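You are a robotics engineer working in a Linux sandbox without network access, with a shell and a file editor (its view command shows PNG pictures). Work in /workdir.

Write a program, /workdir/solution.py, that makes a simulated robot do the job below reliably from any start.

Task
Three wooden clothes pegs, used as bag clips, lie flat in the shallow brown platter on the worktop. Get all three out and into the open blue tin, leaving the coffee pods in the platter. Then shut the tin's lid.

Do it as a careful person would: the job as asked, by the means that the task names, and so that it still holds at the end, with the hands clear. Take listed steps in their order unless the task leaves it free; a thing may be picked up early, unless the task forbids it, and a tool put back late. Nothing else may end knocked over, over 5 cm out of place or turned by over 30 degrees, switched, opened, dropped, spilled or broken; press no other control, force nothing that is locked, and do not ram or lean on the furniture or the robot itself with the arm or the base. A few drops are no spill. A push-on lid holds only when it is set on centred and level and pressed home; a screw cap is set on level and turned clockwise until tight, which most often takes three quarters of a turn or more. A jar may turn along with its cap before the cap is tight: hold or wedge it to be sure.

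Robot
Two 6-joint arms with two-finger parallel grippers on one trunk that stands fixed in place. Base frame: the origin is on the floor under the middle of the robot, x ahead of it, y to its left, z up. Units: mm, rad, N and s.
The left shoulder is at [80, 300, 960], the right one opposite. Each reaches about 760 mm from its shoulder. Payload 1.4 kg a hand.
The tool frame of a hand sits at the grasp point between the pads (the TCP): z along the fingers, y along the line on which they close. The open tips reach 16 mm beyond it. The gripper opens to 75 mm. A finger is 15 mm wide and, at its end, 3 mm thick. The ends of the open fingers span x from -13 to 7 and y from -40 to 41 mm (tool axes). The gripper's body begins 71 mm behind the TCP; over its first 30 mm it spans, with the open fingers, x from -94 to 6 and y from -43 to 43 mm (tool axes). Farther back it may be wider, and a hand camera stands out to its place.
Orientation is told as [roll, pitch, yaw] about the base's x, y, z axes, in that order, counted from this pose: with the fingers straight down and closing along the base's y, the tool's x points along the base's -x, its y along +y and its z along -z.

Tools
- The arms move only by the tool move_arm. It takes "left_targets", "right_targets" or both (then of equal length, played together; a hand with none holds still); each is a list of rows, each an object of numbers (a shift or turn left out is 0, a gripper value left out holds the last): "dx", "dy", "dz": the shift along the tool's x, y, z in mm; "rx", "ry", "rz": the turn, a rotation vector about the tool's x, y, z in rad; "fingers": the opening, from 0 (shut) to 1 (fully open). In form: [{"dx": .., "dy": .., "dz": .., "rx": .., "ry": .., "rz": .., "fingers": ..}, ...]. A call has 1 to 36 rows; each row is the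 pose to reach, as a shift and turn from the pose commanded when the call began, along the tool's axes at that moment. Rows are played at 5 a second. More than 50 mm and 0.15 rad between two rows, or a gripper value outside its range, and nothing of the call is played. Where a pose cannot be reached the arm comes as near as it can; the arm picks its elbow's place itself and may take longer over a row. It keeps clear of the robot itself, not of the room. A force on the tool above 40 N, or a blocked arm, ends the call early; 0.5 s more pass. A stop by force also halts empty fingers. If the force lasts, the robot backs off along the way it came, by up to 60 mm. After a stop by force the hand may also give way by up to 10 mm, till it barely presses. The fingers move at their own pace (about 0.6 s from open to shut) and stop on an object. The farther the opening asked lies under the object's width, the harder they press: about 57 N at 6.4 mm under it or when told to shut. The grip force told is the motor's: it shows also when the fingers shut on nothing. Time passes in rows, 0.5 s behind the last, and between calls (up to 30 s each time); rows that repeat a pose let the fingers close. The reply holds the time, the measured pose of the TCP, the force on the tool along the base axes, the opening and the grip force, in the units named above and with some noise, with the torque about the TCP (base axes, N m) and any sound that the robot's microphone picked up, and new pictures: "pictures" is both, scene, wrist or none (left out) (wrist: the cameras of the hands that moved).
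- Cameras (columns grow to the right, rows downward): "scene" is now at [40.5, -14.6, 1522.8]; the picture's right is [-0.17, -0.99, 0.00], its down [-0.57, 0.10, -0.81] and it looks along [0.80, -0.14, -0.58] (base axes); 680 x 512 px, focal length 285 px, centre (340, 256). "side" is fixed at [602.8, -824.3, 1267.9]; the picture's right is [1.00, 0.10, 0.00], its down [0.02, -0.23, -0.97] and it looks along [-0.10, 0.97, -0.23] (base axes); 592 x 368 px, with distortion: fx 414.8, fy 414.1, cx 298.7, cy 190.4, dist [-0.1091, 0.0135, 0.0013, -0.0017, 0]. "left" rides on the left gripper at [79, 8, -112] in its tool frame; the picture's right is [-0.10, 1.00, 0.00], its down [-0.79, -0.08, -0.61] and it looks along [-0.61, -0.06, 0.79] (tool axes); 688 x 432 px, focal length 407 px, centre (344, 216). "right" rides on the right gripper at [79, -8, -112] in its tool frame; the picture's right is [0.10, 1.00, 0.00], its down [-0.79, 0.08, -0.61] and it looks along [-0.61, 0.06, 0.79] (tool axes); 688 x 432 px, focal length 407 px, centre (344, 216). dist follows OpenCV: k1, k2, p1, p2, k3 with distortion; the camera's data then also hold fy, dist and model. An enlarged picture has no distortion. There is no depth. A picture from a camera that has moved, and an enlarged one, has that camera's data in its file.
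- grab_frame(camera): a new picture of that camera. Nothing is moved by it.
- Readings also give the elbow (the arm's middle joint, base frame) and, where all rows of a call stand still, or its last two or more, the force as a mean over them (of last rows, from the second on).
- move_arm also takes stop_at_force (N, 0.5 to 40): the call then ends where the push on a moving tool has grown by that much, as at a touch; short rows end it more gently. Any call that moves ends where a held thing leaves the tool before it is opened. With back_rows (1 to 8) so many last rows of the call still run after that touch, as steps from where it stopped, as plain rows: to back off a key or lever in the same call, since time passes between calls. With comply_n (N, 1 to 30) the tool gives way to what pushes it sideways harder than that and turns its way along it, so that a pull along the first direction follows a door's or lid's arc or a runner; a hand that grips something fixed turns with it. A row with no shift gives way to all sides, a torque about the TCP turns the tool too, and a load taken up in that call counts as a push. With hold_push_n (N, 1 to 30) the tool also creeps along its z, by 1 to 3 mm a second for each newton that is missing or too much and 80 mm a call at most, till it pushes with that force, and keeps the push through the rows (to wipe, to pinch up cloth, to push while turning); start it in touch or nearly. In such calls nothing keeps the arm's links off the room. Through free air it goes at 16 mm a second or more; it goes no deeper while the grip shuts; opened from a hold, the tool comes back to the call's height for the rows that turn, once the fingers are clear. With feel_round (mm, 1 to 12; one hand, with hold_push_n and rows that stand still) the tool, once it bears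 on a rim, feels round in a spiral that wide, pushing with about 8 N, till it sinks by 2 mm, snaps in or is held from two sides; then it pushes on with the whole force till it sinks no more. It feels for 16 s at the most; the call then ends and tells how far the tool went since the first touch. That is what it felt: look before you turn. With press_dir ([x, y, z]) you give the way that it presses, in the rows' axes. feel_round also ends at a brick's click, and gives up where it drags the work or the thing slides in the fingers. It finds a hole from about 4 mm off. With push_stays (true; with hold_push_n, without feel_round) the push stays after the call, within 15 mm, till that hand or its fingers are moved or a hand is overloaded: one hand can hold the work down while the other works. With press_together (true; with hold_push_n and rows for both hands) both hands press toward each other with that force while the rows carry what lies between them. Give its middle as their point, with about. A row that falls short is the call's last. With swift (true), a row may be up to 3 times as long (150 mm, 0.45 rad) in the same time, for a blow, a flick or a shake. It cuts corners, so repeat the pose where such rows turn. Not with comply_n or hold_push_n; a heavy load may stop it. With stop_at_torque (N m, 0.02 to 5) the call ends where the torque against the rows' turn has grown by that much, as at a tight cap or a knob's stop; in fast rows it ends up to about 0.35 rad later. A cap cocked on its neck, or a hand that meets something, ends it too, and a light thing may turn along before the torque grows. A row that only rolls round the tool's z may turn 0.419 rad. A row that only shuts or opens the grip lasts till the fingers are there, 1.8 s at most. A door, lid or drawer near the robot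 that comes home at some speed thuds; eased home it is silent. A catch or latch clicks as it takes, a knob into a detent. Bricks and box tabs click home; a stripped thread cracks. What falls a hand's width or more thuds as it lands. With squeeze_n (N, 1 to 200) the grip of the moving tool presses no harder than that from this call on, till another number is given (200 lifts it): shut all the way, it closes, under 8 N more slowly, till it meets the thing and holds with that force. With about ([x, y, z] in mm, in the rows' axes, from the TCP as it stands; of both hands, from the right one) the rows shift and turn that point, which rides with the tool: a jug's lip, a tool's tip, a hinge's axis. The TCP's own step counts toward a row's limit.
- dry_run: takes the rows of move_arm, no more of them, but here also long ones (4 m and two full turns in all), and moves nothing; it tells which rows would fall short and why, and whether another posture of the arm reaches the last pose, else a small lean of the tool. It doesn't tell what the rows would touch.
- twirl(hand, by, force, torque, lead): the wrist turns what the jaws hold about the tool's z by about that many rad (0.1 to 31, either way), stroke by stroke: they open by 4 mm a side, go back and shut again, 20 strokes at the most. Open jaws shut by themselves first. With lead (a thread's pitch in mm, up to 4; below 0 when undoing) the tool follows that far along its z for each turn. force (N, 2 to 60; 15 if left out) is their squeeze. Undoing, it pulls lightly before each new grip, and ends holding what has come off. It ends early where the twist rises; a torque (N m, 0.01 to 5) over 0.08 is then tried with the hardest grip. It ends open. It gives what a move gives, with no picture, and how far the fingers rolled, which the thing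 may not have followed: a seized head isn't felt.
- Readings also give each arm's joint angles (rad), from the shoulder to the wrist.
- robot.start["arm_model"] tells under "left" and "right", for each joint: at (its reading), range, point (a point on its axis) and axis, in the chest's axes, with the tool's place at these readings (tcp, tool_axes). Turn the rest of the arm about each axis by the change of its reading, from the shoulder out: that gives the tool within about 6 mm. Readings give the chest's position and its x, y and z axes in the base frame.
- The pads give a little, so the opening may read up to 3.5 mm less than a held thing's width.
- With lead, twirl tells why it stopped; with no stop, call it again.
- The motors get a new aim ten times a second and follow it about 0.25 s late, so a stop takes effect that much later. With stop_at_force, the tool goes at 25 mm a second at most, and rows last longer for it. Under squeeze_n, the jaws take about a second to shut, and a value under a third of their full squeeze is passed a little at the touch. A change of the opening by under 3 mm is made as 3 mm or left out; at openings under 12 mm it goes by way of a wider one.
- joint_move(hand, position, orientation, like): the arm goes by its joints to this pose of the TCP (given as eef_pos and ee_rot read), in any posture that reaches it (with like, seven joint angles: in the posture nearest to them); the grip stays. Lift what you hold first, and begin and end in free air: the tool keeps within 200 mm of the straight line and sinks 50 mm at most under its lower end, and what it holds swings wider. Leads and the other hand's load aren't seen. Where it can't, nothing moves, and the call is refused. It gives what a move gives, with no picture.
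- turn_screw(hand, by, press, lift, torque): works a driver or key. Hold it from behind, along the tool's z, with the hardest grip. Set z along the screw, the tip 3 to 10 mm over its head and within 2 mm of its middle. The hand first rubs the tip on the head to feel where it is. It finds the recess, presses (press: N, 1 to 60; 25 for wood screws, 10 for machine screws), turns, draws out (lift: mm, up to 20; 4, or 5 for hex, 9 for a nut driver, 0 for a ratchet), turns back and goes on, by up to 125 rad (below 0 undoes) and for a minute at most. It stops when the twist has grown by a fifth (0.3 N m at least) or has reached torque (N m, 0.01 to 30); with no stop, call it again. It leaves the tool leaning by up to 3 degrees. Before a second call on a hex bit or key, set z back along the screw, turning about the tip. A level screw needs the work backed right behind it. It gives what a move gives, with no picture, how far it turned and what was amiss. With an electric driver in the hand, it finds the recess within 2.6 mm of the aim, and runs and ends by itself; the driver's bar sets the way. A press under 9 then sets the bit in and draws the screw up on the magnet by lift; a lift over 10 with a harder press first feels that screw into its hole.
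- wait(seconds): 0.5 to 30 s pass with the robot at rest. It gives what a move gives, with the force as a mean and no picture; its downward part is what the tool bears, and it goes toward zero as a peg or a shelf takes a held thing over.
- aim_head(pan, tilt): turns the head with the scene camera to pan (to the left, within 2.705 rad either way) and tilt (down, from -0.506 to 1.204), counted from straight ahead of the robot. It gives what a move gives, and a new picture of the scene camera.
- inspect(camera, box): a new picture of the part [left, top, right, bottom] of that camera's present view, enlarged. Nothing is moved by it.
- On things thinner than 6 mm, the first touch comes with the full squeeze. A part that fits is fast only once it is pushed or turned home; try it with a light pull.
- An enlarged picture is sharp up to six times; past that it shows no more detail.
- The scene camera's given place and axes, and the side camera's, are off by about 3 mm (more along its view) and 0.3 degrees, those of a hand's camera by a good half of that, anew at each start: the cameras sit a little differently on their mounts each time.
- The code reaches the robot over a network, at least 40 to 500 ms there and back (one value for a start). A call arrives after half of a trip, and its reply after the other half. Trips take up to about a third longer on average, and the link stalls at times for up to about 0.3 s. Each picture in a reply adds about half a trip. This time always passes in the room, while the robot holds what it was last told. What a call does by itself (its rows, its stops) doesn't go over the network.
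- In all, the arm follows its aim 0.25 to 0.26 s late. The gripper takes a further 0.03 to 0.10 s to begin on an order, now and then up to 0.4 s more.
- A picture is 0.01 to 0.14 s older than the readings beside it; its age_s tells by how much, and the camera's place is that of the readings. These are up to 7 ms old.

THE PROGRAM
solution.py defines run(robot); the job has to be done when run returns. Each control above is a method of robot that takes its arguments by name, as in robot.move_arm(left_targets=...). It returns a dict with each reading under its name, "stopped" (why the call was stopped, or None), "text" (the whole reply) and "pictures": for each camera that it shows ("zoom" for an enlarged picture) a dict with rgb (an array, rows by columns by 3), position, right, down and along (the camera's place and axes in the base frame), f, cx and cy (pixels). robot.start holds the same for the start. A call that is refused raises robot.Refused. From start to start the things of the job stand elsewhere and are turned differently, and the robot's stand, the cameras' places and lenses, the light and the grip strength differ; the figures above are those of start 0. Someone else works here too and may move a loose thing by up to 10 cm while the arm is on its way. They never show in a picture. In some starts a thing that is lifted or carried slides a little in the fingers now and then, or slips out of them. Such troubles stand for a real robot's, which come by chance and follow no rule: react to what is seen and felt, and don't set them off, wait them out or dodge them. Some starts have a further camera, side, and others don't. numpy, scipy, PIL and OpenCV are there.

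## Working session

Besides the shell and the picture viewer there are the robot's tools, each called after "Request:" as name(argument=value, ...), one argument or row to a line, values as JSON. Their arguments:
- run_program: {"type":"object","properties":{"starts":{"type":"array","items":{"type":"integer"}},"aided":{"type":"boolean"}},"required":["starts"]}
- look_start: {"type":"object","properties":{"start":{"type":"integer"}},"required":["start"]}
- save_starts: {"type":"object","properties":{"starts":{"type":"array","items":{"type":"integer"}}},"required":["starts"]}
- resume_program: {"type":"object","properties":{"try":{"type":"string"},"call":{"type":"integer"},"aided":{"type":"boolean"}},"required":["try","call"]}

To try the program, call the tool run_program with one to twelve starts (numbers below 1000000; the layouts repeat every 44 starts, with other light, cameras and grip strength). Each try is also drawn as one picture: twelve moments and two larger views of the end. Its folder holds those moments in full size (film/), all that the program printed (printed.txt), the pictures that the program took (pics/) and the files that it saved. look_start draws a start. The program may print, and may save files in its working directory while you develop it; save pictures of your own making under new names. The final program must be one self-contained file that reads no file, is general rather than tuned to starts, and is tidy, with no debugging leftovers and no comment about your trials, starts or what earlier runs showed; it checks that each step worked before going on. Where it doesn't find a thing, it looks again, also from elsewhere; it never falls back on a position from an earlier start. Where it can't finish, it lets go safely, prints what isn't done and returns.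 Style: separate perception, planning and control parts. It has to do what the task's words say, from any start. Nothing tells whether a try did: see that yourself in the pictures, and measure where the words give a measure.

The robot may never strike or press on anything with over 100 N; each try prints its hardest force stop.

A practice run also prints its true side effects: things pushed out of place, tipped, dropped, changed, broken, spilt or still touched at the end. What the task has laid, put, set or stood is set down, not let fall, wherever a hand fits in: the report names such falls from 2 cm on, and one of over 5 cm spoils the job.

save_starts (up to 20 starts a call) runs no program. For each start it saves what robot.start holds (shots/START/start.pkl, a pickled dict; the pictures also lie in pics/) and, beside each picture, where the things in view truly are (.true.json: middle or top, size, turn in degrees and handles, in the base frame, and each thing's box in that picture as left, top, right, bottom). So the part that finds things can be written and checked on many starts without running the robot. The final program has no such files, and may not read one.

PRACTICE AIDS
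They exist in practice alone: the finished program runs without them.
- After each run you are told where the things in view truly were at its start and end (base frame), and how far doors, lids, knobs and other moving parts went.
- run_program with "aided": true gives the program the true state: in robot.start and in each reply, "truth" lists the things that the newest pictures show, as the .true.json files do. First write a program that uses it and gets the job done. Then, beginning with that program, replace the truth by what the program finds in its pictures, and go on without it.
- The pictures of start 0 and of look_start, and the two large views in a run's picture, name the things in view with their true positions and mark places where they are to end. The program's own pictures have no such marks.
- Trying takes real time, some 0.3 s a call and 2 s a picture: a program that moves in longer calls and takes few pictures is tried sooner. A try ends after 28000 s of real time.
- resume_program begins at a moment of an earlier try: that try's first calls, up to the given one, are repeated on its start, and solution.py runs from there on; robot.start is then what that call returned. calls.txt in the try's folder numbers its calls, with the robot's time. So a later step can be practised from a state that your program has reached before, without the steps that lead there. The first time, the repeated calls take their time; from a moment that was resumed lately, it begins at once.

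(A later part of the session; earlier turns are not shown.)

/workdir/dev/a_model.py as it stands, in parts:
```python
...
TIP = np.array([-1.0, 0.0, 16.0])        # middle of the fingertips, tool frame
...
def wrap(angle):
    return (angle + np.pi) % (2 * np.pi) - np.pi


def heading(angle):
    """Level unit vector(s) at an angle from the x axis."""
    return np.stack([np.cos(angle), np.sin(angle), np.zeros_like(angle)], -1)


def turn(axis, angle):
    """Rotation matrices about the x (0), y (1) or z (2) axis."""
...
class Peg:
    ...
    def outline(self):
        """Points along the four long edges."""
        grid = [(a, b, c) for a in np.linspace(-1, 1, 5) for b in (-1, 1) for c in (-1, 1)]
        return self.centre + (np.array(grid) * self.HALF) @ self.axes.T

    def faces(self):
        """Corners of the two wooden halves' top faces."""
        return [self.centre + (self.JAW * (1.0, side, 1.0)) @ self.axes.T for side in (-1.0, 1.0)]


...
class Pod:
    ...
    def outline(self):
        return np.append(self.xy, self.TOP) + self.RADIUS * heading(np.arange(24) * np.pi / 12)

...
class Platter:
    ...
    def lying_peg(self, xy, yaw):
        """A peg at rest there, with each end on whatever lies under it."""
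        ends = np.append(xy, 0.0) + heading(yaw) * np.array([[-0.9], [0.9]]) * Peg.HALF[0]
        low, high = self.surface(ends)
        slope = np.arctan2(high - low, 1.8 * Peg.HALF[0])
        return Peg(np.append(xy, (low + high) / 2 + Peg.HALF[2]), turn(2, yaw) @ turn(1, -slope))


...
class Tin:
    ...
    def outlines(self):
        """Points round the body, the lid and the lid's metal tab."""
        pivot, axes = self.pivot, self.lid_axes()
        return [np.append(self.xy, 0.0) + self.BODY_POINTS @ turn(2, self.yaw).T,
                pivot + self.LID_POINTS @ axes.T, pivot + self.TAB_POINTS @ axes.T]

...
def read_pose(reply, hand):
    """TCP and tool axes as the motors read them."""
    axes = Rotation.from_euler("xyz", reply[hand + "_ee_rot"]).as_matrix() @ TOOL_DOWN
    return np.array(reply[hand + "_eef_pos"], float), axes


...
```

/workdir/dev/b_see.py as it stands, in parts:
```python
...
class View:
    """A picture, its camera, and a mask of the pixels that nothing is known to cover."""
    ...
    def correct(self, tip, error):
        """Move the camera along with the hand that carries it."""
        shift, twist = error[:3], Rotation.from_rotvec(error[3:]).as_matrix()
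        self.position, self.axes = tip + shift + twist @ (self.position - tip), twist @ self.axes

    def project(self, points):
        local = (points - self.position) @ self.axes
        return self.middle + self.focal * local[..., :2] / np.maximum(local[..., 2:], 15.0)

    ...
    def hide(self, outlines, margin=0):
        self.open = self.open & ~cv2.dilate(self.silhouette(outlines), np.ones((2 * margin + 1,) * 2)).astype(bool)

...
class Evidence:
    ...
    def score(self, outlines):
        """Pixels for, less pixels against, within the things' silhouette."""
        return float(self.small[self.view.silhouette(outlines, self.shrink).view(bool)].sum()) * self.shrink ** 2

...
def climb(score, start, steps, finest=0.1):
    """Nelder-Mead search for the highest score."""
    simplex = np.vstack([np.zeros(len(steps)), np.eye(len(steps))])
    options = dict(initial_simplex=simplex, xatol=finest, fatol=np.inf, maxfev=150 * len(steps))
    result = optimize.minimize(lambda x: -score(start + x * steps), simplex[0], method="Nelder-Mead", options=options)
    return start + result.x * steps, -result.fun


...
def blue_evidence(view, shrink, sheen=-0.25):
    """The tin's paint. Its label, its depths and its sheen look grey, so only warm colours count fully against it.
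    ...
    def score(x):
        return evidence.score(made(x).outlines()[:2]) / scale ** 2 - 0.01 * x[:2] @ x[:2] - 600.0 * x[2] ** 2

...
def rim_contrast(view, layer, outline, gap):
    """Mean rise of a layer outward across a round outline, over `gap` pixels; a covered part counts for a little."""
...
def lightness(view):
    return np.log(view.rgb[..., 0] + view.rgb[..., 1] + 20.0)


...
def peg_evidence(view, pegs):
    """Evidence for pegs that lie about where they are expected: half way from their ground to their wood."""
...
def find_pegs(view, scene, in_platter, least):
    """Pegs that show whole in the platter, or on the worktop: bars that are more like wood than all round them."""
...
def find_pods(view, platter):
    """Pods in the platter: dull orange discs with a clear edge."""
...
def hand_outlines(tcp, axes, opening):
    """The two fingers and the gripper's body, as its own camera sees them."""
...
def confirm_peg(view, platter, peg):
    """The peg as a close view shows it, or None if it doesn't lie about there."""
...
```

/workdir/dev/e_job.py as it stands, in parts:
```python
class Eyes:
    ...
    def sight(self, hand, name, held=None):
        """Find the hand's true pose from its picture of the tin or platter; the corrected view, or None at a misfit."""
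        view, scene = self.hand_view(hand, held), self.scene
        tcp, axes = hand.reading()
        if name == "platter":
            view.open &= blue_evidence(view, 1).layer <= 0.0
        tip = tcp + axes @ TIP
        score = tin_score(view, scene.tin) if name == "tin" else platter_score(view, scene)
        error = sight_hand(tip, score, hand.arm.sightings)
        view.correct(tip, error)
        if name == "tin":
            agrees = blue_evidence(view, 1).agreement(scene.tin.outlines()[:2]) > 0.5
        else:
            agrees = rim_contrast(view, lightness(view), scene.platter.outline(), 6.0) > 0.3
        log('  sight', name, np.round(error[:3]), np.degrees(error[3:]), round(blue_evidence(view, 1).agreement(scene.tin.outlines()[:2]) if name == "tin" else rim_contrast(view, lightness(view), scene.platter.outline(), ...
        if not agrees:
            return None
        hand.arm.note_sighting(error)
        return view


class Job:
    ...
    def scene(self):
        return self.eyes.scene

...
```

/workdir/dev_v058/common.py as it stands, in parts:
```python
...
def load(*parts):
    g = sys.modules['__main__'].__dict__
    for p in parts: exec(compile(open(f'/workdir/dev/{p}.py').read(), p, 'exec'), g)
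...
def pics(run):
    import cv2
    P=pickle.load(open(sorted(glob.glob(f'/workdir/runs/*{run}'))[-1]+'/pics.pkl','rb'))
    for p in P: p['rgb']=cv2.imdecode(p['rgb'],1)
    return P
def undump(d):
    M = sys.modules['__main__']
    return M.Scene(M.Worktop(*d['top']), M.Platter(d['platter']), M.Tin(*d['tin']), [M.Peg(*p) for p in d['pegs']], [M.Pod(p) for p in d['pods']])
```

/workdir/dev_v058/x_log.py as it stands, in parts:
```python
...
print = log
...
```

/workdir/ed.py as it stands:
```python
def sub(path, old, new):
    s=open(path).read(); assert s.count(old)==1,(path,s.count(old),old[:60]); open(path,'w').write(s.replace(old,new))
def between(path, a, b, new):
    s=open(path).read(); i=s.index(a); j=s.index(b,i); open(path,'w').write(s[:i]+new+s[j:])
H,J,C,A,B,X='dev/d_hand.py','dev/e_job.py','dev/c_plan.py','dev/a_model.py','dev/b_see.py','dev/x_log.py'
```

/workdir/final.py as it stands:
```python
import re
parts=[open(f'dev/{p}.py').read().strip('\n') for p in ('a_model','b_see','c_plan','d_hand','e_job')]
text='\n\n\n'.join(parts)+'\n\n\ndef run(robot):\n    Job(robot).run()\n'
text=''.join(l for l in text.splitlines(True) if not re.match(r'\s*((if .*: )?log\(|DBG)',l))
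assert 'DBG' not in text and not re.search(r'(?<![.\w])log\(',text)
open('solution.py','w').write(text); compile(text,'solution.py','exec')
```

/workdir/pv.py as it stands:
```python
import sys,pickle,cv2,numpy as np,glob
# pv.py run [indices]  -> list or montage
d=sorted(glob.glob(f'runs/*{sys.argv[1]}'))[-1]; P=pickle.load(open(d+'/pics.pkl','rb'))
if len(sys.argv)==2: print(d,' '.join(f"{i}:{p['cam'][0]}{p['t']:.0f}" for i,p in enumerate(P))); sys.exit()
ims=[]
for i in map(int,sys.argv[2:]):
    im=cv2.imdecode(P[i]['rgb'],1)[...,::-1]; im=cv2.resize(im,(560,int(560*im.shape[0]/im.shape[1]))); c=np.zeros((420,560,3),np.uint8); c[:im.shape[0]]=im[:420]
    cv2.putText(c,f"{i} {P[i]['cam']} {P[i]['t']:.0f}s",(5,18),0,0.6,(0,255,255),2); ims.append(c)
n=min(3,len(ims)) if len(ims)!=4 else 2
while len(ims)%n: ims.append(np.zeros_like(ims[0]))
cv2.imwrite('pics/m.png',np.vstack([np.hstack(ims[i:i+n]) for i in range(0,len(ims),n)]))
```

View /workdir/pics/m.png

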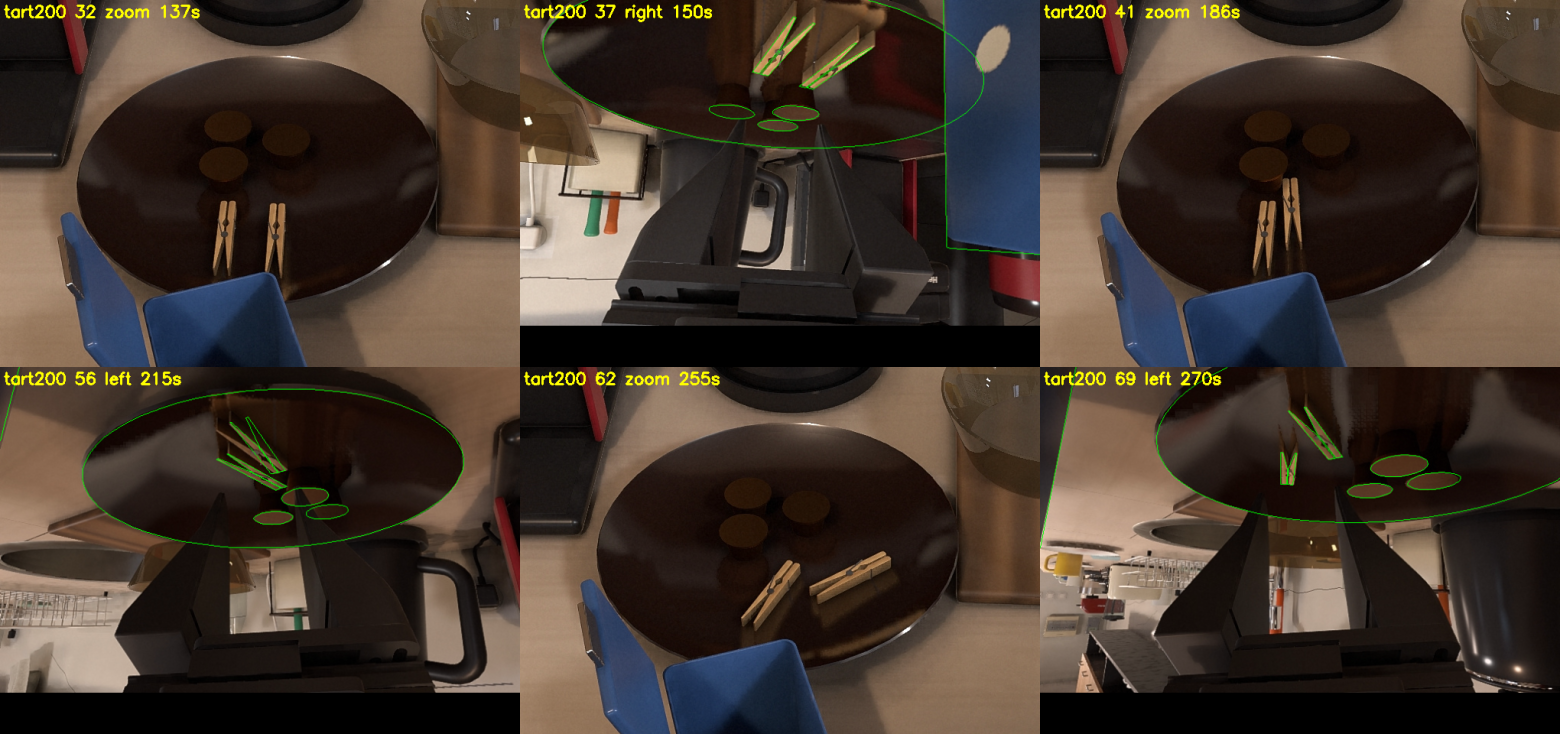

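```bash
cd /workdir && cat > t_cf.py <<'E'
import sys; sys.path.insert(0,'dev')
from common import *
import cv2
load('a_model','b_see','c_plan')
P=pics('060_start200'); i=56; p=P[i]; sc=undump(p['scene']); v=View(p,p['scene']['white'][p['cam']])
tcp,ax=read_pose(p['reply'],p['cam']); v.hide(hand_outlines(tcp,ax,34.),3); v.open&=blue_evidence(v,1).layer<=0
errs=P[i+1]['scene']['err'][p['cam']]; print([np.r_[e[:3],np.degrees(e[3:])] for e in errs])
v.correct(tcp+ax@TIP,errs[-1])
ev=peg_evidence(v,sc.pegs)
a=p['rgb'].copy(); b=np.repeat(((ev.layer+1)*127).astype(np.uint8)[...,None],3,2)
ims=[]
for im in (a,a.copy(),b):
    big=cv2.resize(im[20:200,240:440],None,fx=2.5,fy=2.5,interpolation=cv2.INTER_CUBIC)
    if ims:
        for q in sc.pegs:
            for f in q.faces(): cv2.polylines(big,[cv2.convexHull(np.round((v.project(f)-(240,20))*2.5).astype(np.int32))],True,(0,255,0))
    ims.append(big)
cv2.imwrite('pics/m.png',np.hstack(ims)[...,::-1])
print([(q.centre,np.degrees(q.yaw)) for q in sc.pegs])
E
python3 t_cf.py; grep -h " confirm" runs/0[3-6]*/log.txt | awk '{print $3, $NF}' | sort -k2 -n | head -40 | tr '\n' ';'
```

```text
[array([-9.88, -5.94,  7.48, -2.57, -1.04,  3.08]), array([-4.98,  0.26,  2.25, -1.59, -1.77,  3.75])]
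[(array([602.42, 102.14, 891.  ]), np.float64(-11.702301314224188)), (array([629.  ,  78.35, 891.  ]), np.float64(5.8227731204890665))]
-0.02 -0.74;0.38 -0.73;0.23 -0.3;0.3 -0.01;0.08 0.12;0.38 0.14;0.46 0.22;0.47 0.27;0.57 0.28;0.46 0.3;0.43 0.31;0.37 0.33;0.47 0.34;0.5 0.34;0.37 0.36;0.5 0.37;0.51 0.37;0.54 0.37;0.45 0.41;0.49 0.41;0.36 0.42;0.58 0.42;0.56 0.43;0.58 0.43;0.59 0.43;0.57 0.44;0.57 0.44;0.43 0.45;0.56 0.45;0.59 0.45;0.61 0.45;0.63 0.45;0.64 0.45;0.68 0.45;0.54 0.46;0.57 0.46;0.6 0.46;0.61 0.46;0.7 0.46;0.5 0.47;
```

View /workdir/pics/m.png

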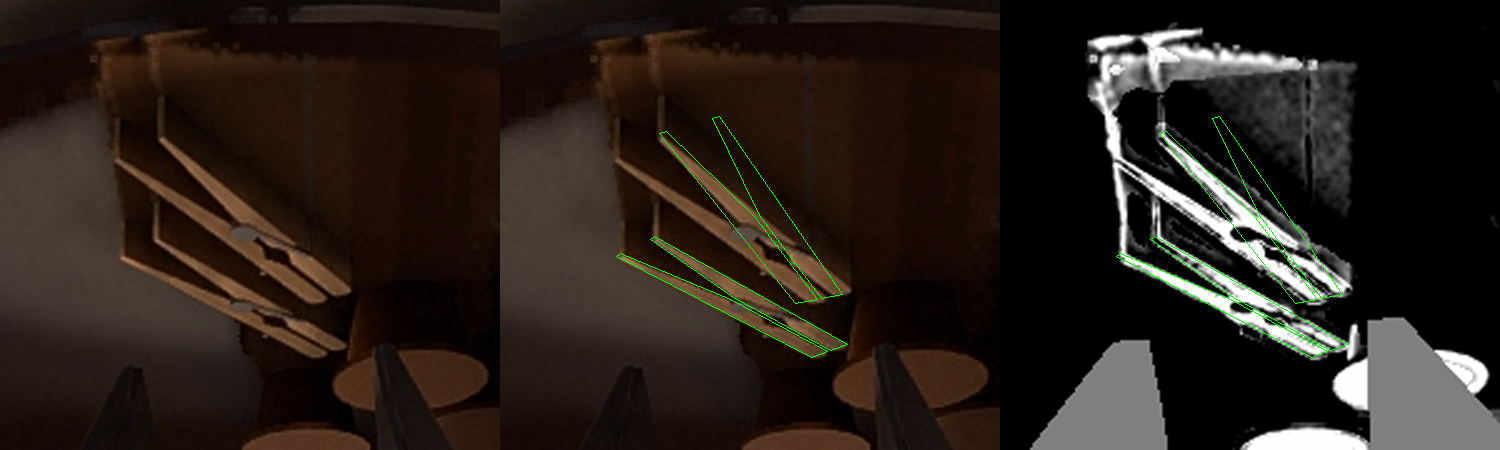

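```bash
cd /workdir && cat > e2.py <<'E'
from ed import *
between(B,"def fit_peg(","def find_pods(",'''def fit_peg(view, platter, xy, yaw, flips=(0.0, np.pi)):
    """The peg that lies about there. The fit starts at several angles, since it can take one half for the other."""
    evidence = peg_evidence(view, [platter.lying_peg(xy, yaw)])
    seeds = [np.append(xy + 28.0 * (heading(yaw + flip) - heading(yaw + flip + skew))[:2], yaw + flip + skew)
             for flip in flips for skew in (0.0, -0.18, 0.18)]
    fits = [climb(lambda x: evidence.score(platter.lying_peg(x[:2], x[2]).faces()), seed, np.array([3.0, 3.0, 0.06]))
            for seed in seeds]
    x, _ = max(fits, key=lambda fit: fit[1])
    return platter.lying_peg(x[:2], x[2])


''')
E
python3 e2.py && cat > t_fit.py <<'E'
import sys; sys.path.insert(0,'dev')
from common import *
import cv2,re
load('a_model','b_see','c_plan')
new=fit_peg
def old(view, platter, xy, yaw, flips=(0.0, np.pi)):
    evidence = peg_evidence(view, [platter.lying_peg(xy, yaw)])
    fits = [climb(lambda x: evidence.score(platter.lying_peg(x[:2], x[2]).faces()), np.append(xy, yaw + flip), np.array([3.0, 3.0, 0.06])) for flip in flips]
    x, _ = max(fits, key=lambda fit: fit[1]); return platter.lying_peg(x[:2], x[2])
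T=[0,0]; N=[0]; crops=[]
def both(view,platter,xy,yaw,flips=(0.0,np.pi)):
    t=time.process_time(); a=old(view,platter,xy,yaw,flips); T[0]+=time.process_time()-t
    t=time.process_time(); b=new(view,platter,xy,yaw,flips); T[1]+=time.process_time()-t; N[0]+=1
    d=np.linalg.norm(a.centre-b.centre); r=np.degrees(wrap(a.yaw-b.yaw))
    if d>2.5 or abs(r)>4:
        ev=peg_evidence(view,[a]); print(TAG,'d %.1f r %.0f'%(d,r),'yaw %.0f -> %.0f'%(np.degrees(a.yaw),np.degrees(b.yaw)),round(ev.score(a.faces())),round(ev.score(b.faces())),flush=True)
    return b
fit_peg=both
for d in sorted(glob.glob('runs/0[56]*'))[int(sys.argv[1])::2]:
    if not os.path.exists(d+'/pics.pkl') or int(d[5:8])<58: continue
    P=pics(d[5:])
    for i,p in enumerate(P[:-3]):
        if p['cam']=='scene' and P[i+3]['scene'] and P[i+3]['scene']['pegs'] and P[i+2]['cam']=='zoom':
            sc=undump(P[i+3]['scene']); v=View(P[i+2],P[i+3]['scene']['white']['scene']); v.hide(sc.tin.outlines(),4); TAG=f'{d[5:]}:{i+2}'
            find_pegs(v,sc,True,0.42)
print(N,T)
E
(timeout 560 python3 t_fit.py 0 > o0.txt 2>&1 &  timeout 560 python3 t_fit.py 1 > o1.txt 2>&1; wait); cat o0.txt o1.txt
```

```text
058_start215:2 d 3.6 r -180 yaw -180 -> 0 556 728
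058_start215:44 d 0.4 r 180 yaw -180 -> 1 568 728
058_start215:52 d 4.1 r 0 yaw 0 -> 0 734 797
058_start215:83 d 5.2 r 0 yaw 0 -> 0 709 799
058_start233:10 d 3.0 r -0 yaw -1 -> -1 473 487
058_start233:48 d 3.5 r 1 yaw 9 -> 8 356 419
058_start247:30 d 4.1 r -0 yaw -45 -> -45 595 680
058_start272:48 d 6.1 r 1 yaw -0 -> -1 544 678
059_start181:2 d 4.5 r -1 yaw -1 -> 0 510 562
059_start181:2 d 1.6 r 179 yaw 180 -> 1 364 460
059_start187:2 d 9.3 r 1 yaw 0 -> -1 662 818
059_start187:2 d 7.0 r 180 yaw 180 -> -0 567 846
059_start187:35 d 4.6 r -0 yaw -0 -> 0 737 851
060_start195:63 d 4.6 r 0 yaw 8 -> 8 479 531
060_start200:32 d 3.4 r -0 yaw -0 -> -0 842 909
060_start200:41 d 4.7 r -11 yaw -11 -> -0 66 878
[135] [7.348460228000074, 16.06224311399999]
058_start189:2 d 5.4 r 0 yaw 0 -> 0 438 500
058_start189:2 d 4.3 r -1 yaw 0 -> 1 445 512
058_start189:50 d 3.0 r 0 yaw 5 -> 5 467 493
058_start242:28 d 2.9 r -1 yaw 4 -> 4 792 864
058_start242:58 d 2.9 r -180 yaw -176 -> 4 577 870
058_start259:2 d 4.2 r -180 yaw -180 -> 0 613 780
058_start259:42 d 2.0 r -180 yaw -180 -> -0 618 783
058_start316:64 d 7.6 r -0 yaw 1 -> 1 633 840
059_start184:16 d 4.8 r -0 yaw 0 -> 0 699 788
059_start184:22 d 4.1 r 0 yaw 9 -> 9 677 737
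059_start184:22 d 5.5 r 0 yaw 1 -> 1 723 848
059_start184:48 d 3.0 r -0 yaw 9 -> 9 714 770
059_start186:24 d 0.1 r 179 yaw -180 -> 1 503 566
059_start191:2 d 3.2 r 2 yaw 2 -> -1 794 795
059_start360:22 d 3.3 r -0 yaw 0 -> 0 745 786
060_start194:2 d 3.8 r -0 yaw 0 -> 0 803 907
060_start194:33 d 7.7 r 1 yaw -0 -> -1 764 820
060_start196:2 d 5.2 r 0 yaw 0 -> -0 679 779
060_start196:2 d 9.0 r -1 yaw -0 -> 0 500 757
060_start196:11 d 6.5 r -0 yaw 8 -> 8 490 636
060_start199:27 d 8.3 r -0 yaw 8 -> 8 343 546
060_start199:53 d 6.4 r 0 yaw 8 -> 8 459 628
060_start201:2 d 9.1 r 1 yaw 0 -> -1 681 742
[152] [8.566501716999953, 18.556838775999935]
```

```bash
cd /workdir && cat > t_fit2.py <<'E'
import sys; sys.path.insert(0,'dev')
from common import *
load('a_model','b_see','c_plan')
def mk(skews,alongs,again):
    def f(view, platter, xy, yaw, flips=(0.0, np.pi)):
        evidence = peg_evidence(view, [platter.lying_peg(xy, yaw)])
        sc=lambda x: evidence.score(platter.lying_peg(x[:2], x[2]).faces())
        seeds = [np.append(xy + 28.0 * (heading(yaw + flip) - heading(yaw + flip + skew))[:2], yaw + flip + skew) for flip in flips for skew in skews]
        x,s=max((climb(sc,seed,np.array([3.,3.,.06])) for seed in seeds),key=lambda f:f[1])
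        if alongs: x,s=max([(x,s)]+[climb(sc,x+a*heading(x[2]),np.array([2.,2.,.04])) for a in alongs],key=lambda f:f[1])
        return platter.lying_peg(x[:2],x[2]),s
    return f
def joint(view, platter, xy, yaw, flips=(0.0, np.pi)):
    evidence = peg_evidence(view, [platter.lying_peg(xy, yaw)])
    sc=lambda x: evidence.score(platter.lying_peg(x[:2], x[2]).faces())
    seeds = [np.append(xy + (along*heading(yaw+flip) - 28.0 * heading(yaw + flip + skew))[:2], yaw + flip + skew) for flip in flips for skew in (0,-.18,.18) for along in (21.,28.,35.)]
    x,s=max((climb(sc,seed,np.array([3.,3.,.06])) for seed in seeds),key=lambda f:f[1])
    return platter.lying_peg(x[:2],x[2]),s
V={'old':mk((0,),(),0),'skew':mk((0,-.18,.18),(),0),'skew+along':mk((0,-.18,.18),(-6,0,6),0),'joint':joint}
R={k:[] for k in V}; T={k:0 for k in V}
def both(view,platter,xy,yaw,flips=(0.0,np.pi)):
    for k,f in V.items():
        t=time.process_time(); q,s=f(view,platter,xy,yaw,flips); T[k]+=time.process_time()-t
        a=ANG; Rm=turn(2,a)[:2,:2]; loc=(q.centre[:2]-platter.xy)@Rm
        tr=min(((-55,25,0),(-58,-15,0),(-26,-68,8)),key=lambda t:np.linalg.norm(loc-t[:2]))
        R[k].append((*(loc-tr[:2]),np.degrees(wrap(q.yaw-a))-tr[2],s))
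    return q
fit_peg=both
for d in sorted(glob.glob('runs/0[456]*')):
    if not os.path.exists(d+'/pics.pkl') or int(d[5:8])<57: continue
    P=pickle.load(open(d+'/pics.pkl','rb'))[:8]
    for p in P: p['rgb']=cv2.imdecode(p['rgb'],1)
    s=next(p['scene'] for p in P if p['scene']); sc=undump(s); ANG=np.radians(5*round(np.degrees(np.arctan2(*sc.worktop.inward[::-1]))/5))
    v=View(P[2],s['white']['scene']); v.hide(sc.tin.outlines(),4); find_pegs(v,sc,True,0.42)
for k in V:
    r=np.array(R[k]); r[:,2]=(r[:,2]+180)%360-180; fl=np.abs(r[:,2])>90
    print(k,len(r),'flipped',fl.sum(),'along p5,50,95',np.percentile(r[:,0],[5,50,95]),'across',np.percentile(r[:,1],[5,50,95]),'yaw',np.percentile(r[~fl,2],[2,50,98]),'score',r[:,3].mean().round(),'s/fit',round(T[k]/len(r),2))
E
timeout 560 python3 t_fit2.py
```

```text
old 108 flipped 4 along p5,50,95 [-1.93 -0.45  5.45] across [-1.25 -0.44  0.78] yaw [-0.53  0.04  0.82] score 693.0 s/fit 0.06
skew 108 flipped 0 along p5,50,95 [-2.65 -0.7   0.98] across [-1.27 -0.46  0.78] yaw [-0.68  0.01  0.67] score 712.0 s/fit 0.12
skew+along 108 flipped 0 along p5,50,95 [-2.   -0.68  0.64] across [-1.3  -0.47  0.77] yaw [-0.41  0.04  0.61] score 722.0 s/fit 0.16
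joint 108 flipped 0 along p5,50,95 [-2.25 -0.62  0.76] across [-1.2  -0.43  0.78] yaw [-0.35  0.06  0.64] score 722.0 s/fit 0.31
```

```bash
cd /workdir && cat > e3.py <<'E'
from ed import *
between(B,"def fit_peg(","def find_pods(",'''def fit_peg(view, platter, xy, yaw, flips=(0.0, np.pi)):
    """The peg that lies about there; the fit has several starts, since it can take one half for the other."""
    evidence = peg_evidence(view, [platter.lying_peg(xy, yaw)])

    def best_fit(seeds, steps):
        fits = (climb(lambda x: evidence.score(platter.lying_peg(x[:2], x[2]).faces()), seed, steps) for seed in seeds)
        return max(fits, key=lambda fit: fit[1])[0]

    turned = [np.append(xy + 28.0 * (heading(yaw + flip) - heading(yaw + flip + skew))[:2], yaw + flip + skew)
              for flip in flips for skew in (0.0, -0.18, 0.18)]
    x = best_fit(turned, np.array([3.0, 3.0, 0.06]))
    x = best_fit([x + along * heading(x[2]) for along in (0.0, -6.0, 6.0)], np.array([2.0, 2.0, 0.04]))
    return platter.lying_peg(x[:2], x[2])


''')
E
python3 e3.py && cat > t_cf2.py <<'E'
import sys; sys.path.insert(0,'dev')
from common import *
load('a_model','b_see','c_plan')
out=[]
log=lambda *a: out.append(a)
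n=0;big=0
for d in sorted(glob.glob('runs/0[56]*')):
    if not os.path.exists(d+'/pics.pkl') or int(d[5:8])<59: continue
    P=pickle.load(open(d+'/pics.pkl','rb')); L=open(d+'/log.txt').read().splitlines()
    for k,l in enumerate(L):
        if ' confirm ' not in l: continue
        t=float(l.split()[0]); pg=next(x for x in L[k::-1] if x.split()[1]=='peg'); c=np.array(pg.split('[')[1].split(']')[0].split(),float)
        i=min((i for i,p in enumerate(P) if p['cam'] in('left','right')),key=lambda i:abs(P[i]['t']-t)); p=P[i]; p=dict(p,rgb=cv2.imdecode(p['rgb'],1))
        sc=undump(p['scene']); v=View(p,p['scene']['white'][p['cam']]); tcp,ax=read_pose(p['reply'],p['cam']); v.hide(hand_outlines(tcp,ax,34.),3); v.open&=blue_evidence(v,1).layer<=0
        errs=P[i+1]['scene']['err'][p['cam']]; v.correct(tcp+ax@TIP,errs[len(p['scene']['err'][p['cam']])])
        peg=min(sc.pegs,key=lambda q:np.linalg.norm(q.centre-c)); s=confirm_peg(v,sc.platter,peg); n+=1
        if s is None or np.linalg.norm(s.centre-peg.centre)>3 or abs(wrap(s.yaw-peg.yaw))>0.07 or s is peg:
            print(d[5:],int(t),'| was',l.split('confirm')[1],'| now',None if s is None else 'kept' if s is peg else (np.round(s.centre-peg.centre,1)[:2],round(np.degrees(wrap(s.yaw-peg.yaw)))),out[-1][1])
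print(n)
E
timeout 560 python3 t_cf2.py
```

```text
059_start181 36 | was  0.65 [-4.4 -0.3  0. ] 0.5 | now (array([-5.1, -0.4]), 0) 0.64
059_start183 158 | was  0.57 [6.6 0.5 0. ] 0.28 | now (array([7.5, 0.4]), 0) 0.56
059_start185 35 | was  0.56 [-0.8  0.5  0. ] 0.57 | now (array([-3.7,  0.4]), 2) 0.55
059_start186 313 | was  0.07 [0. 0. 0.] 0.75 | now kept 0.07
059_start187 149 | was  0.64 [-3.9  0.2  0. ] 0.49 | now (array([-4. ,  0.2]), 0) 0.6
059_start188 271 | was  0.03 [-10.5   0.5   0. ] 0.73 | now kept 0.04
059_start191 291 | was  0.25 [0. 0. 0.] 0.71 | now kept 0.24
060_start195 36 | was  0.66 [4.5 0.3 0. ] 0.49 | now (array([4.1, 0.3]), 1) 0.62
060_start195 135 | was  0.65 [2.9 0.1 0. ] 0.48 | now (array([3.5, 0.1]), 0) 0.63
060_start196 150 | was  0.59 [-8.4 -0.   0. ] 0.43 | now (array([-7.8, -0. ]), 0) 0.58
060_start199 198 | was  0.65 [-7.5 -1.3  0. ] 0.57 | now (array([-7.5, -1.2]), 1) 0.69
060_start199 363 | was  0.36 [-10.9   5.2   0. ] 0.71 | now kept 0.35
060_start200 215 | was  0.3 [0. 0. 0.] -0.01 | now (array([ 0.4, -4.4]), 12) 0.66
060_start200 446 | was  0.52 [-0.2  1.9  0. ] 0.64 | now (array([-1.3,  3.2]), 1) 0.53
060_start201 45 | was  0.65 [3.1 0.1 0. ] 0.5 | now (array([3. , 0.1]), 1) 0.64
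060_start201 143 | was  0.34 [-1.7  0.6  0. ] 0.67 | now kept 0.22
060_start202 314 | was  0.21 [-1.4 -0.1  0. ] 0.75 | now kept 0.14
060_start204 37 | was  0.38 [17.7 -8.5  0. ] -0.73 | now None 0.63
060_start205 252 | was  0.03 [-1.3 -1.   0. ] 0.74 | now kept 0.11
060_start205 311 | was  0.11 [-2.3 -0.3  0.7] 0.63 | now kept 0.11
79
```

```bash
cd /workdir && sed -n '/^2[5-9][0-9] /p;/^3[0-7][0-9] /p' runs/060_start199/log.txt | grep -v tracked | cut -c1-150; python3 pv.py 060_start199 | tr ' ' '\n' | grep -E ':[lr]' | tr '\n' ' '; grep -h "sight platter" runs/0[4-6]*/log.txt | sed 's/.*\] \([0-9.-]*\) \[[0-9, -]*\]$/\1/' | sort -n | head -30 | tr '\n' ' '
```

```text
266    found True [0.66]
266 scene [478.5 195.7] -148 105 [659.6 -31.6] [[633.0, -118.0]] 3 stowed 2
266 peg left [ 633.5 -117.6  892. ] -21 39 56 29
285   sight platter [-3. -1. -1.] [ 0.2  0.6 -0.1] 0.3 [2299, 2287, 2295]
285 Setback: the peg is not where it was
305    found True [0.66]
305 scene [478.5 195.7] -148 105 [659.7 -31.6] [[633.0, -118.0]] 3 stowed 2
305 peg left [ 633.4 -117.5  891.9] -22 37 56 29
324   sight platter [-1. -2. -0.] [0.1 0.6 0. ] 0.28 [2288, 2266, 2286]
324 Setback: the peg is not where it was
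344    found True [0.66]
344 scene [478.6 195.8] -148 105 [659.6 -31.6] [[629.0, -115.0]] 3 stowed 2
344 peg left [ 628.6 -115.2  891. ] -21 13 56 29
363   sight platter [-4. -1. -4.] [ 0.7 -1.4  0.3] 0.4 [2418, 2417, 2398]
363   confirm 0.36 [-10.9   5.2   0. ] 0.71
363   refit [-10.9   5.2   0. ] -1 True 10 [-21.   -0.5   0.9  -0.   37.6   0.9]
4:l6 5:r6 10:l33 16:l43 37:l102 46:l134 63:l198 72:l230 89:l285 109:l324 129:l363 139:l401 154:l454 0.18 0.28 0.3 0.3 0.3 0.31 0.31 0.33 0.34 0.34 0.34 0.35 0.35 0.36 0.36 0.36 0.36 0.37 0.37 0.37 0.37 0.37 0.37 0.37 0.37 0.37 0.38 0.38 0.38 0.38 
```

```bash
cd /workdir && grep -H "sight platter" runs/0[4-6]*/log.txt | grep -E '\] 0\.(18|28|3|31) \[' | cut -c1-130; python3 ov.py 2 060_start199:89 060_start199:129
```

```text
runs/040_start146/log.txt:174   sight platter [-1. -9. 10.] [-0.8 -0.9  0.1] 0.31 [3011, 3216, 2985]
runs/040_start148/log.txt:57   sight platter [ 6. -1. 18.] [-1.4 -3.4  2.4] 0.31 [4139, 4157, 4151]
runs/058_start233/log.txt:549   sight platter [-3. -3. -2.] [1.7 0.4 0.4] 0.3 [1260, 1260, 1260]
runs/059_start186/log.txt:38   sight platter [ -0.  19. -14.] [0.7 1.5 1. ] 0.3 [2870, 2872, 2871]
runs/060_start197/log.txt:38   sight platter [ -9. -16.  -1.] [-2.   0.1 -4.3] 0.18 [1861, 1842, 1866]
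runs/060_start199/log.txt:285   sight platter [-3. -1. -1.] [ 0.2  0.6 -0.1] 0.3 [2299, 2287, 2295]
runs/060_start199/log.txt:324   sight platter [-1. -2. -0.] [0.1 0.6 0. ] 0.28 [2288, 2266, 2286]
```

View /workdir/pics/m.png

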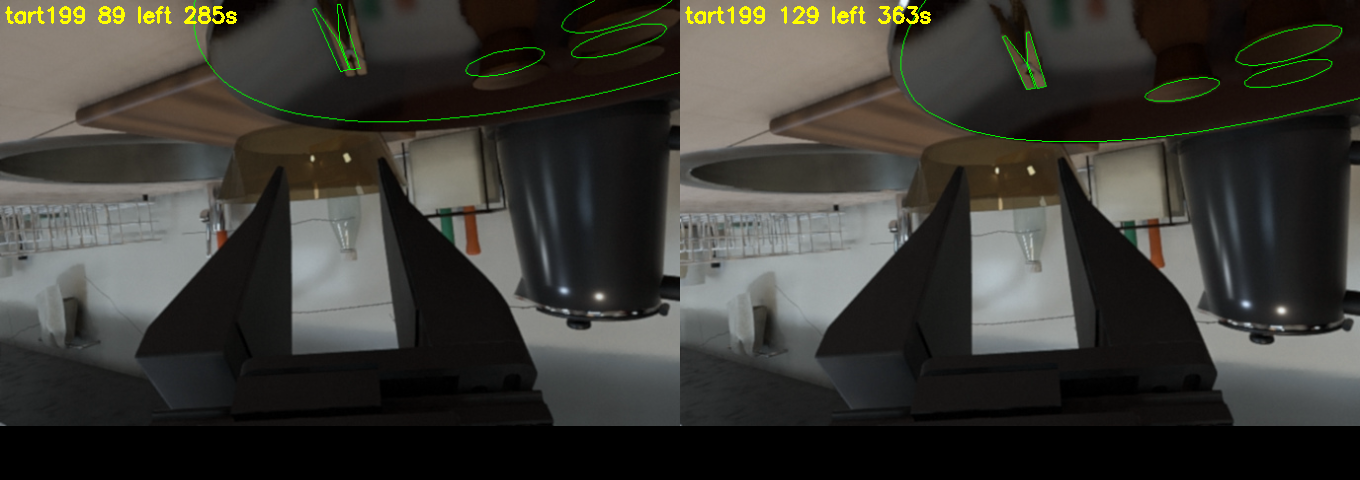

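```bash
cd /workdir && grep -n "def note_sighting" -A12 dev/a_model.py && cat > e4.py <<'E'
from ed import *
sub(J,"""        else:
            agrees = rim_contrast(view, lightness(view), scene.platter.outline(), 6.0) > 0.3
""","""        else:       # the rim is faint before dark things, so less is asked of it where the error is the usual one
            usual = hand.arm.sightings and np.linalg.norm((error - np.median(hand.arm.sightings, 0))[:3]) < 8.0
            agrees = rim_contrast(view, lightness(view), scene.platter.outline(), 6.0) > (0.22 if usual else 0.3)
""")
E
python3 e4.py && python3 final.py && python3 lint.py; ./build.sh && cp -r dev dev_v061
```

```text
375:    def note_sighting(self, error):
376-        self.shift, self.twist = error[:3], Rotation.from_rotvec(error[3:]).as_matrix()
377-        self.sightings.append(error)
378-
379-    def bearing(self, point):
380-        return np.arctan2(point[..., 1] - self.base[1], point[..., 0] - self.base[0])
381-
382-    def pose(self, stance):
383-        stance = np.asarray(stance, float)
384-        axes = (turn(2, self.bearing(stance)) @ turn(1, -stance[..., 3]) @ turn(0, stance[..., 4])
385-                @ TOOL_DOWN @ turn(2, stance[..., 5]))
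386-        return stance[..., :3] - axes @ TIP, axes
387-
unused ['__init__']
undefined set()
[]
```

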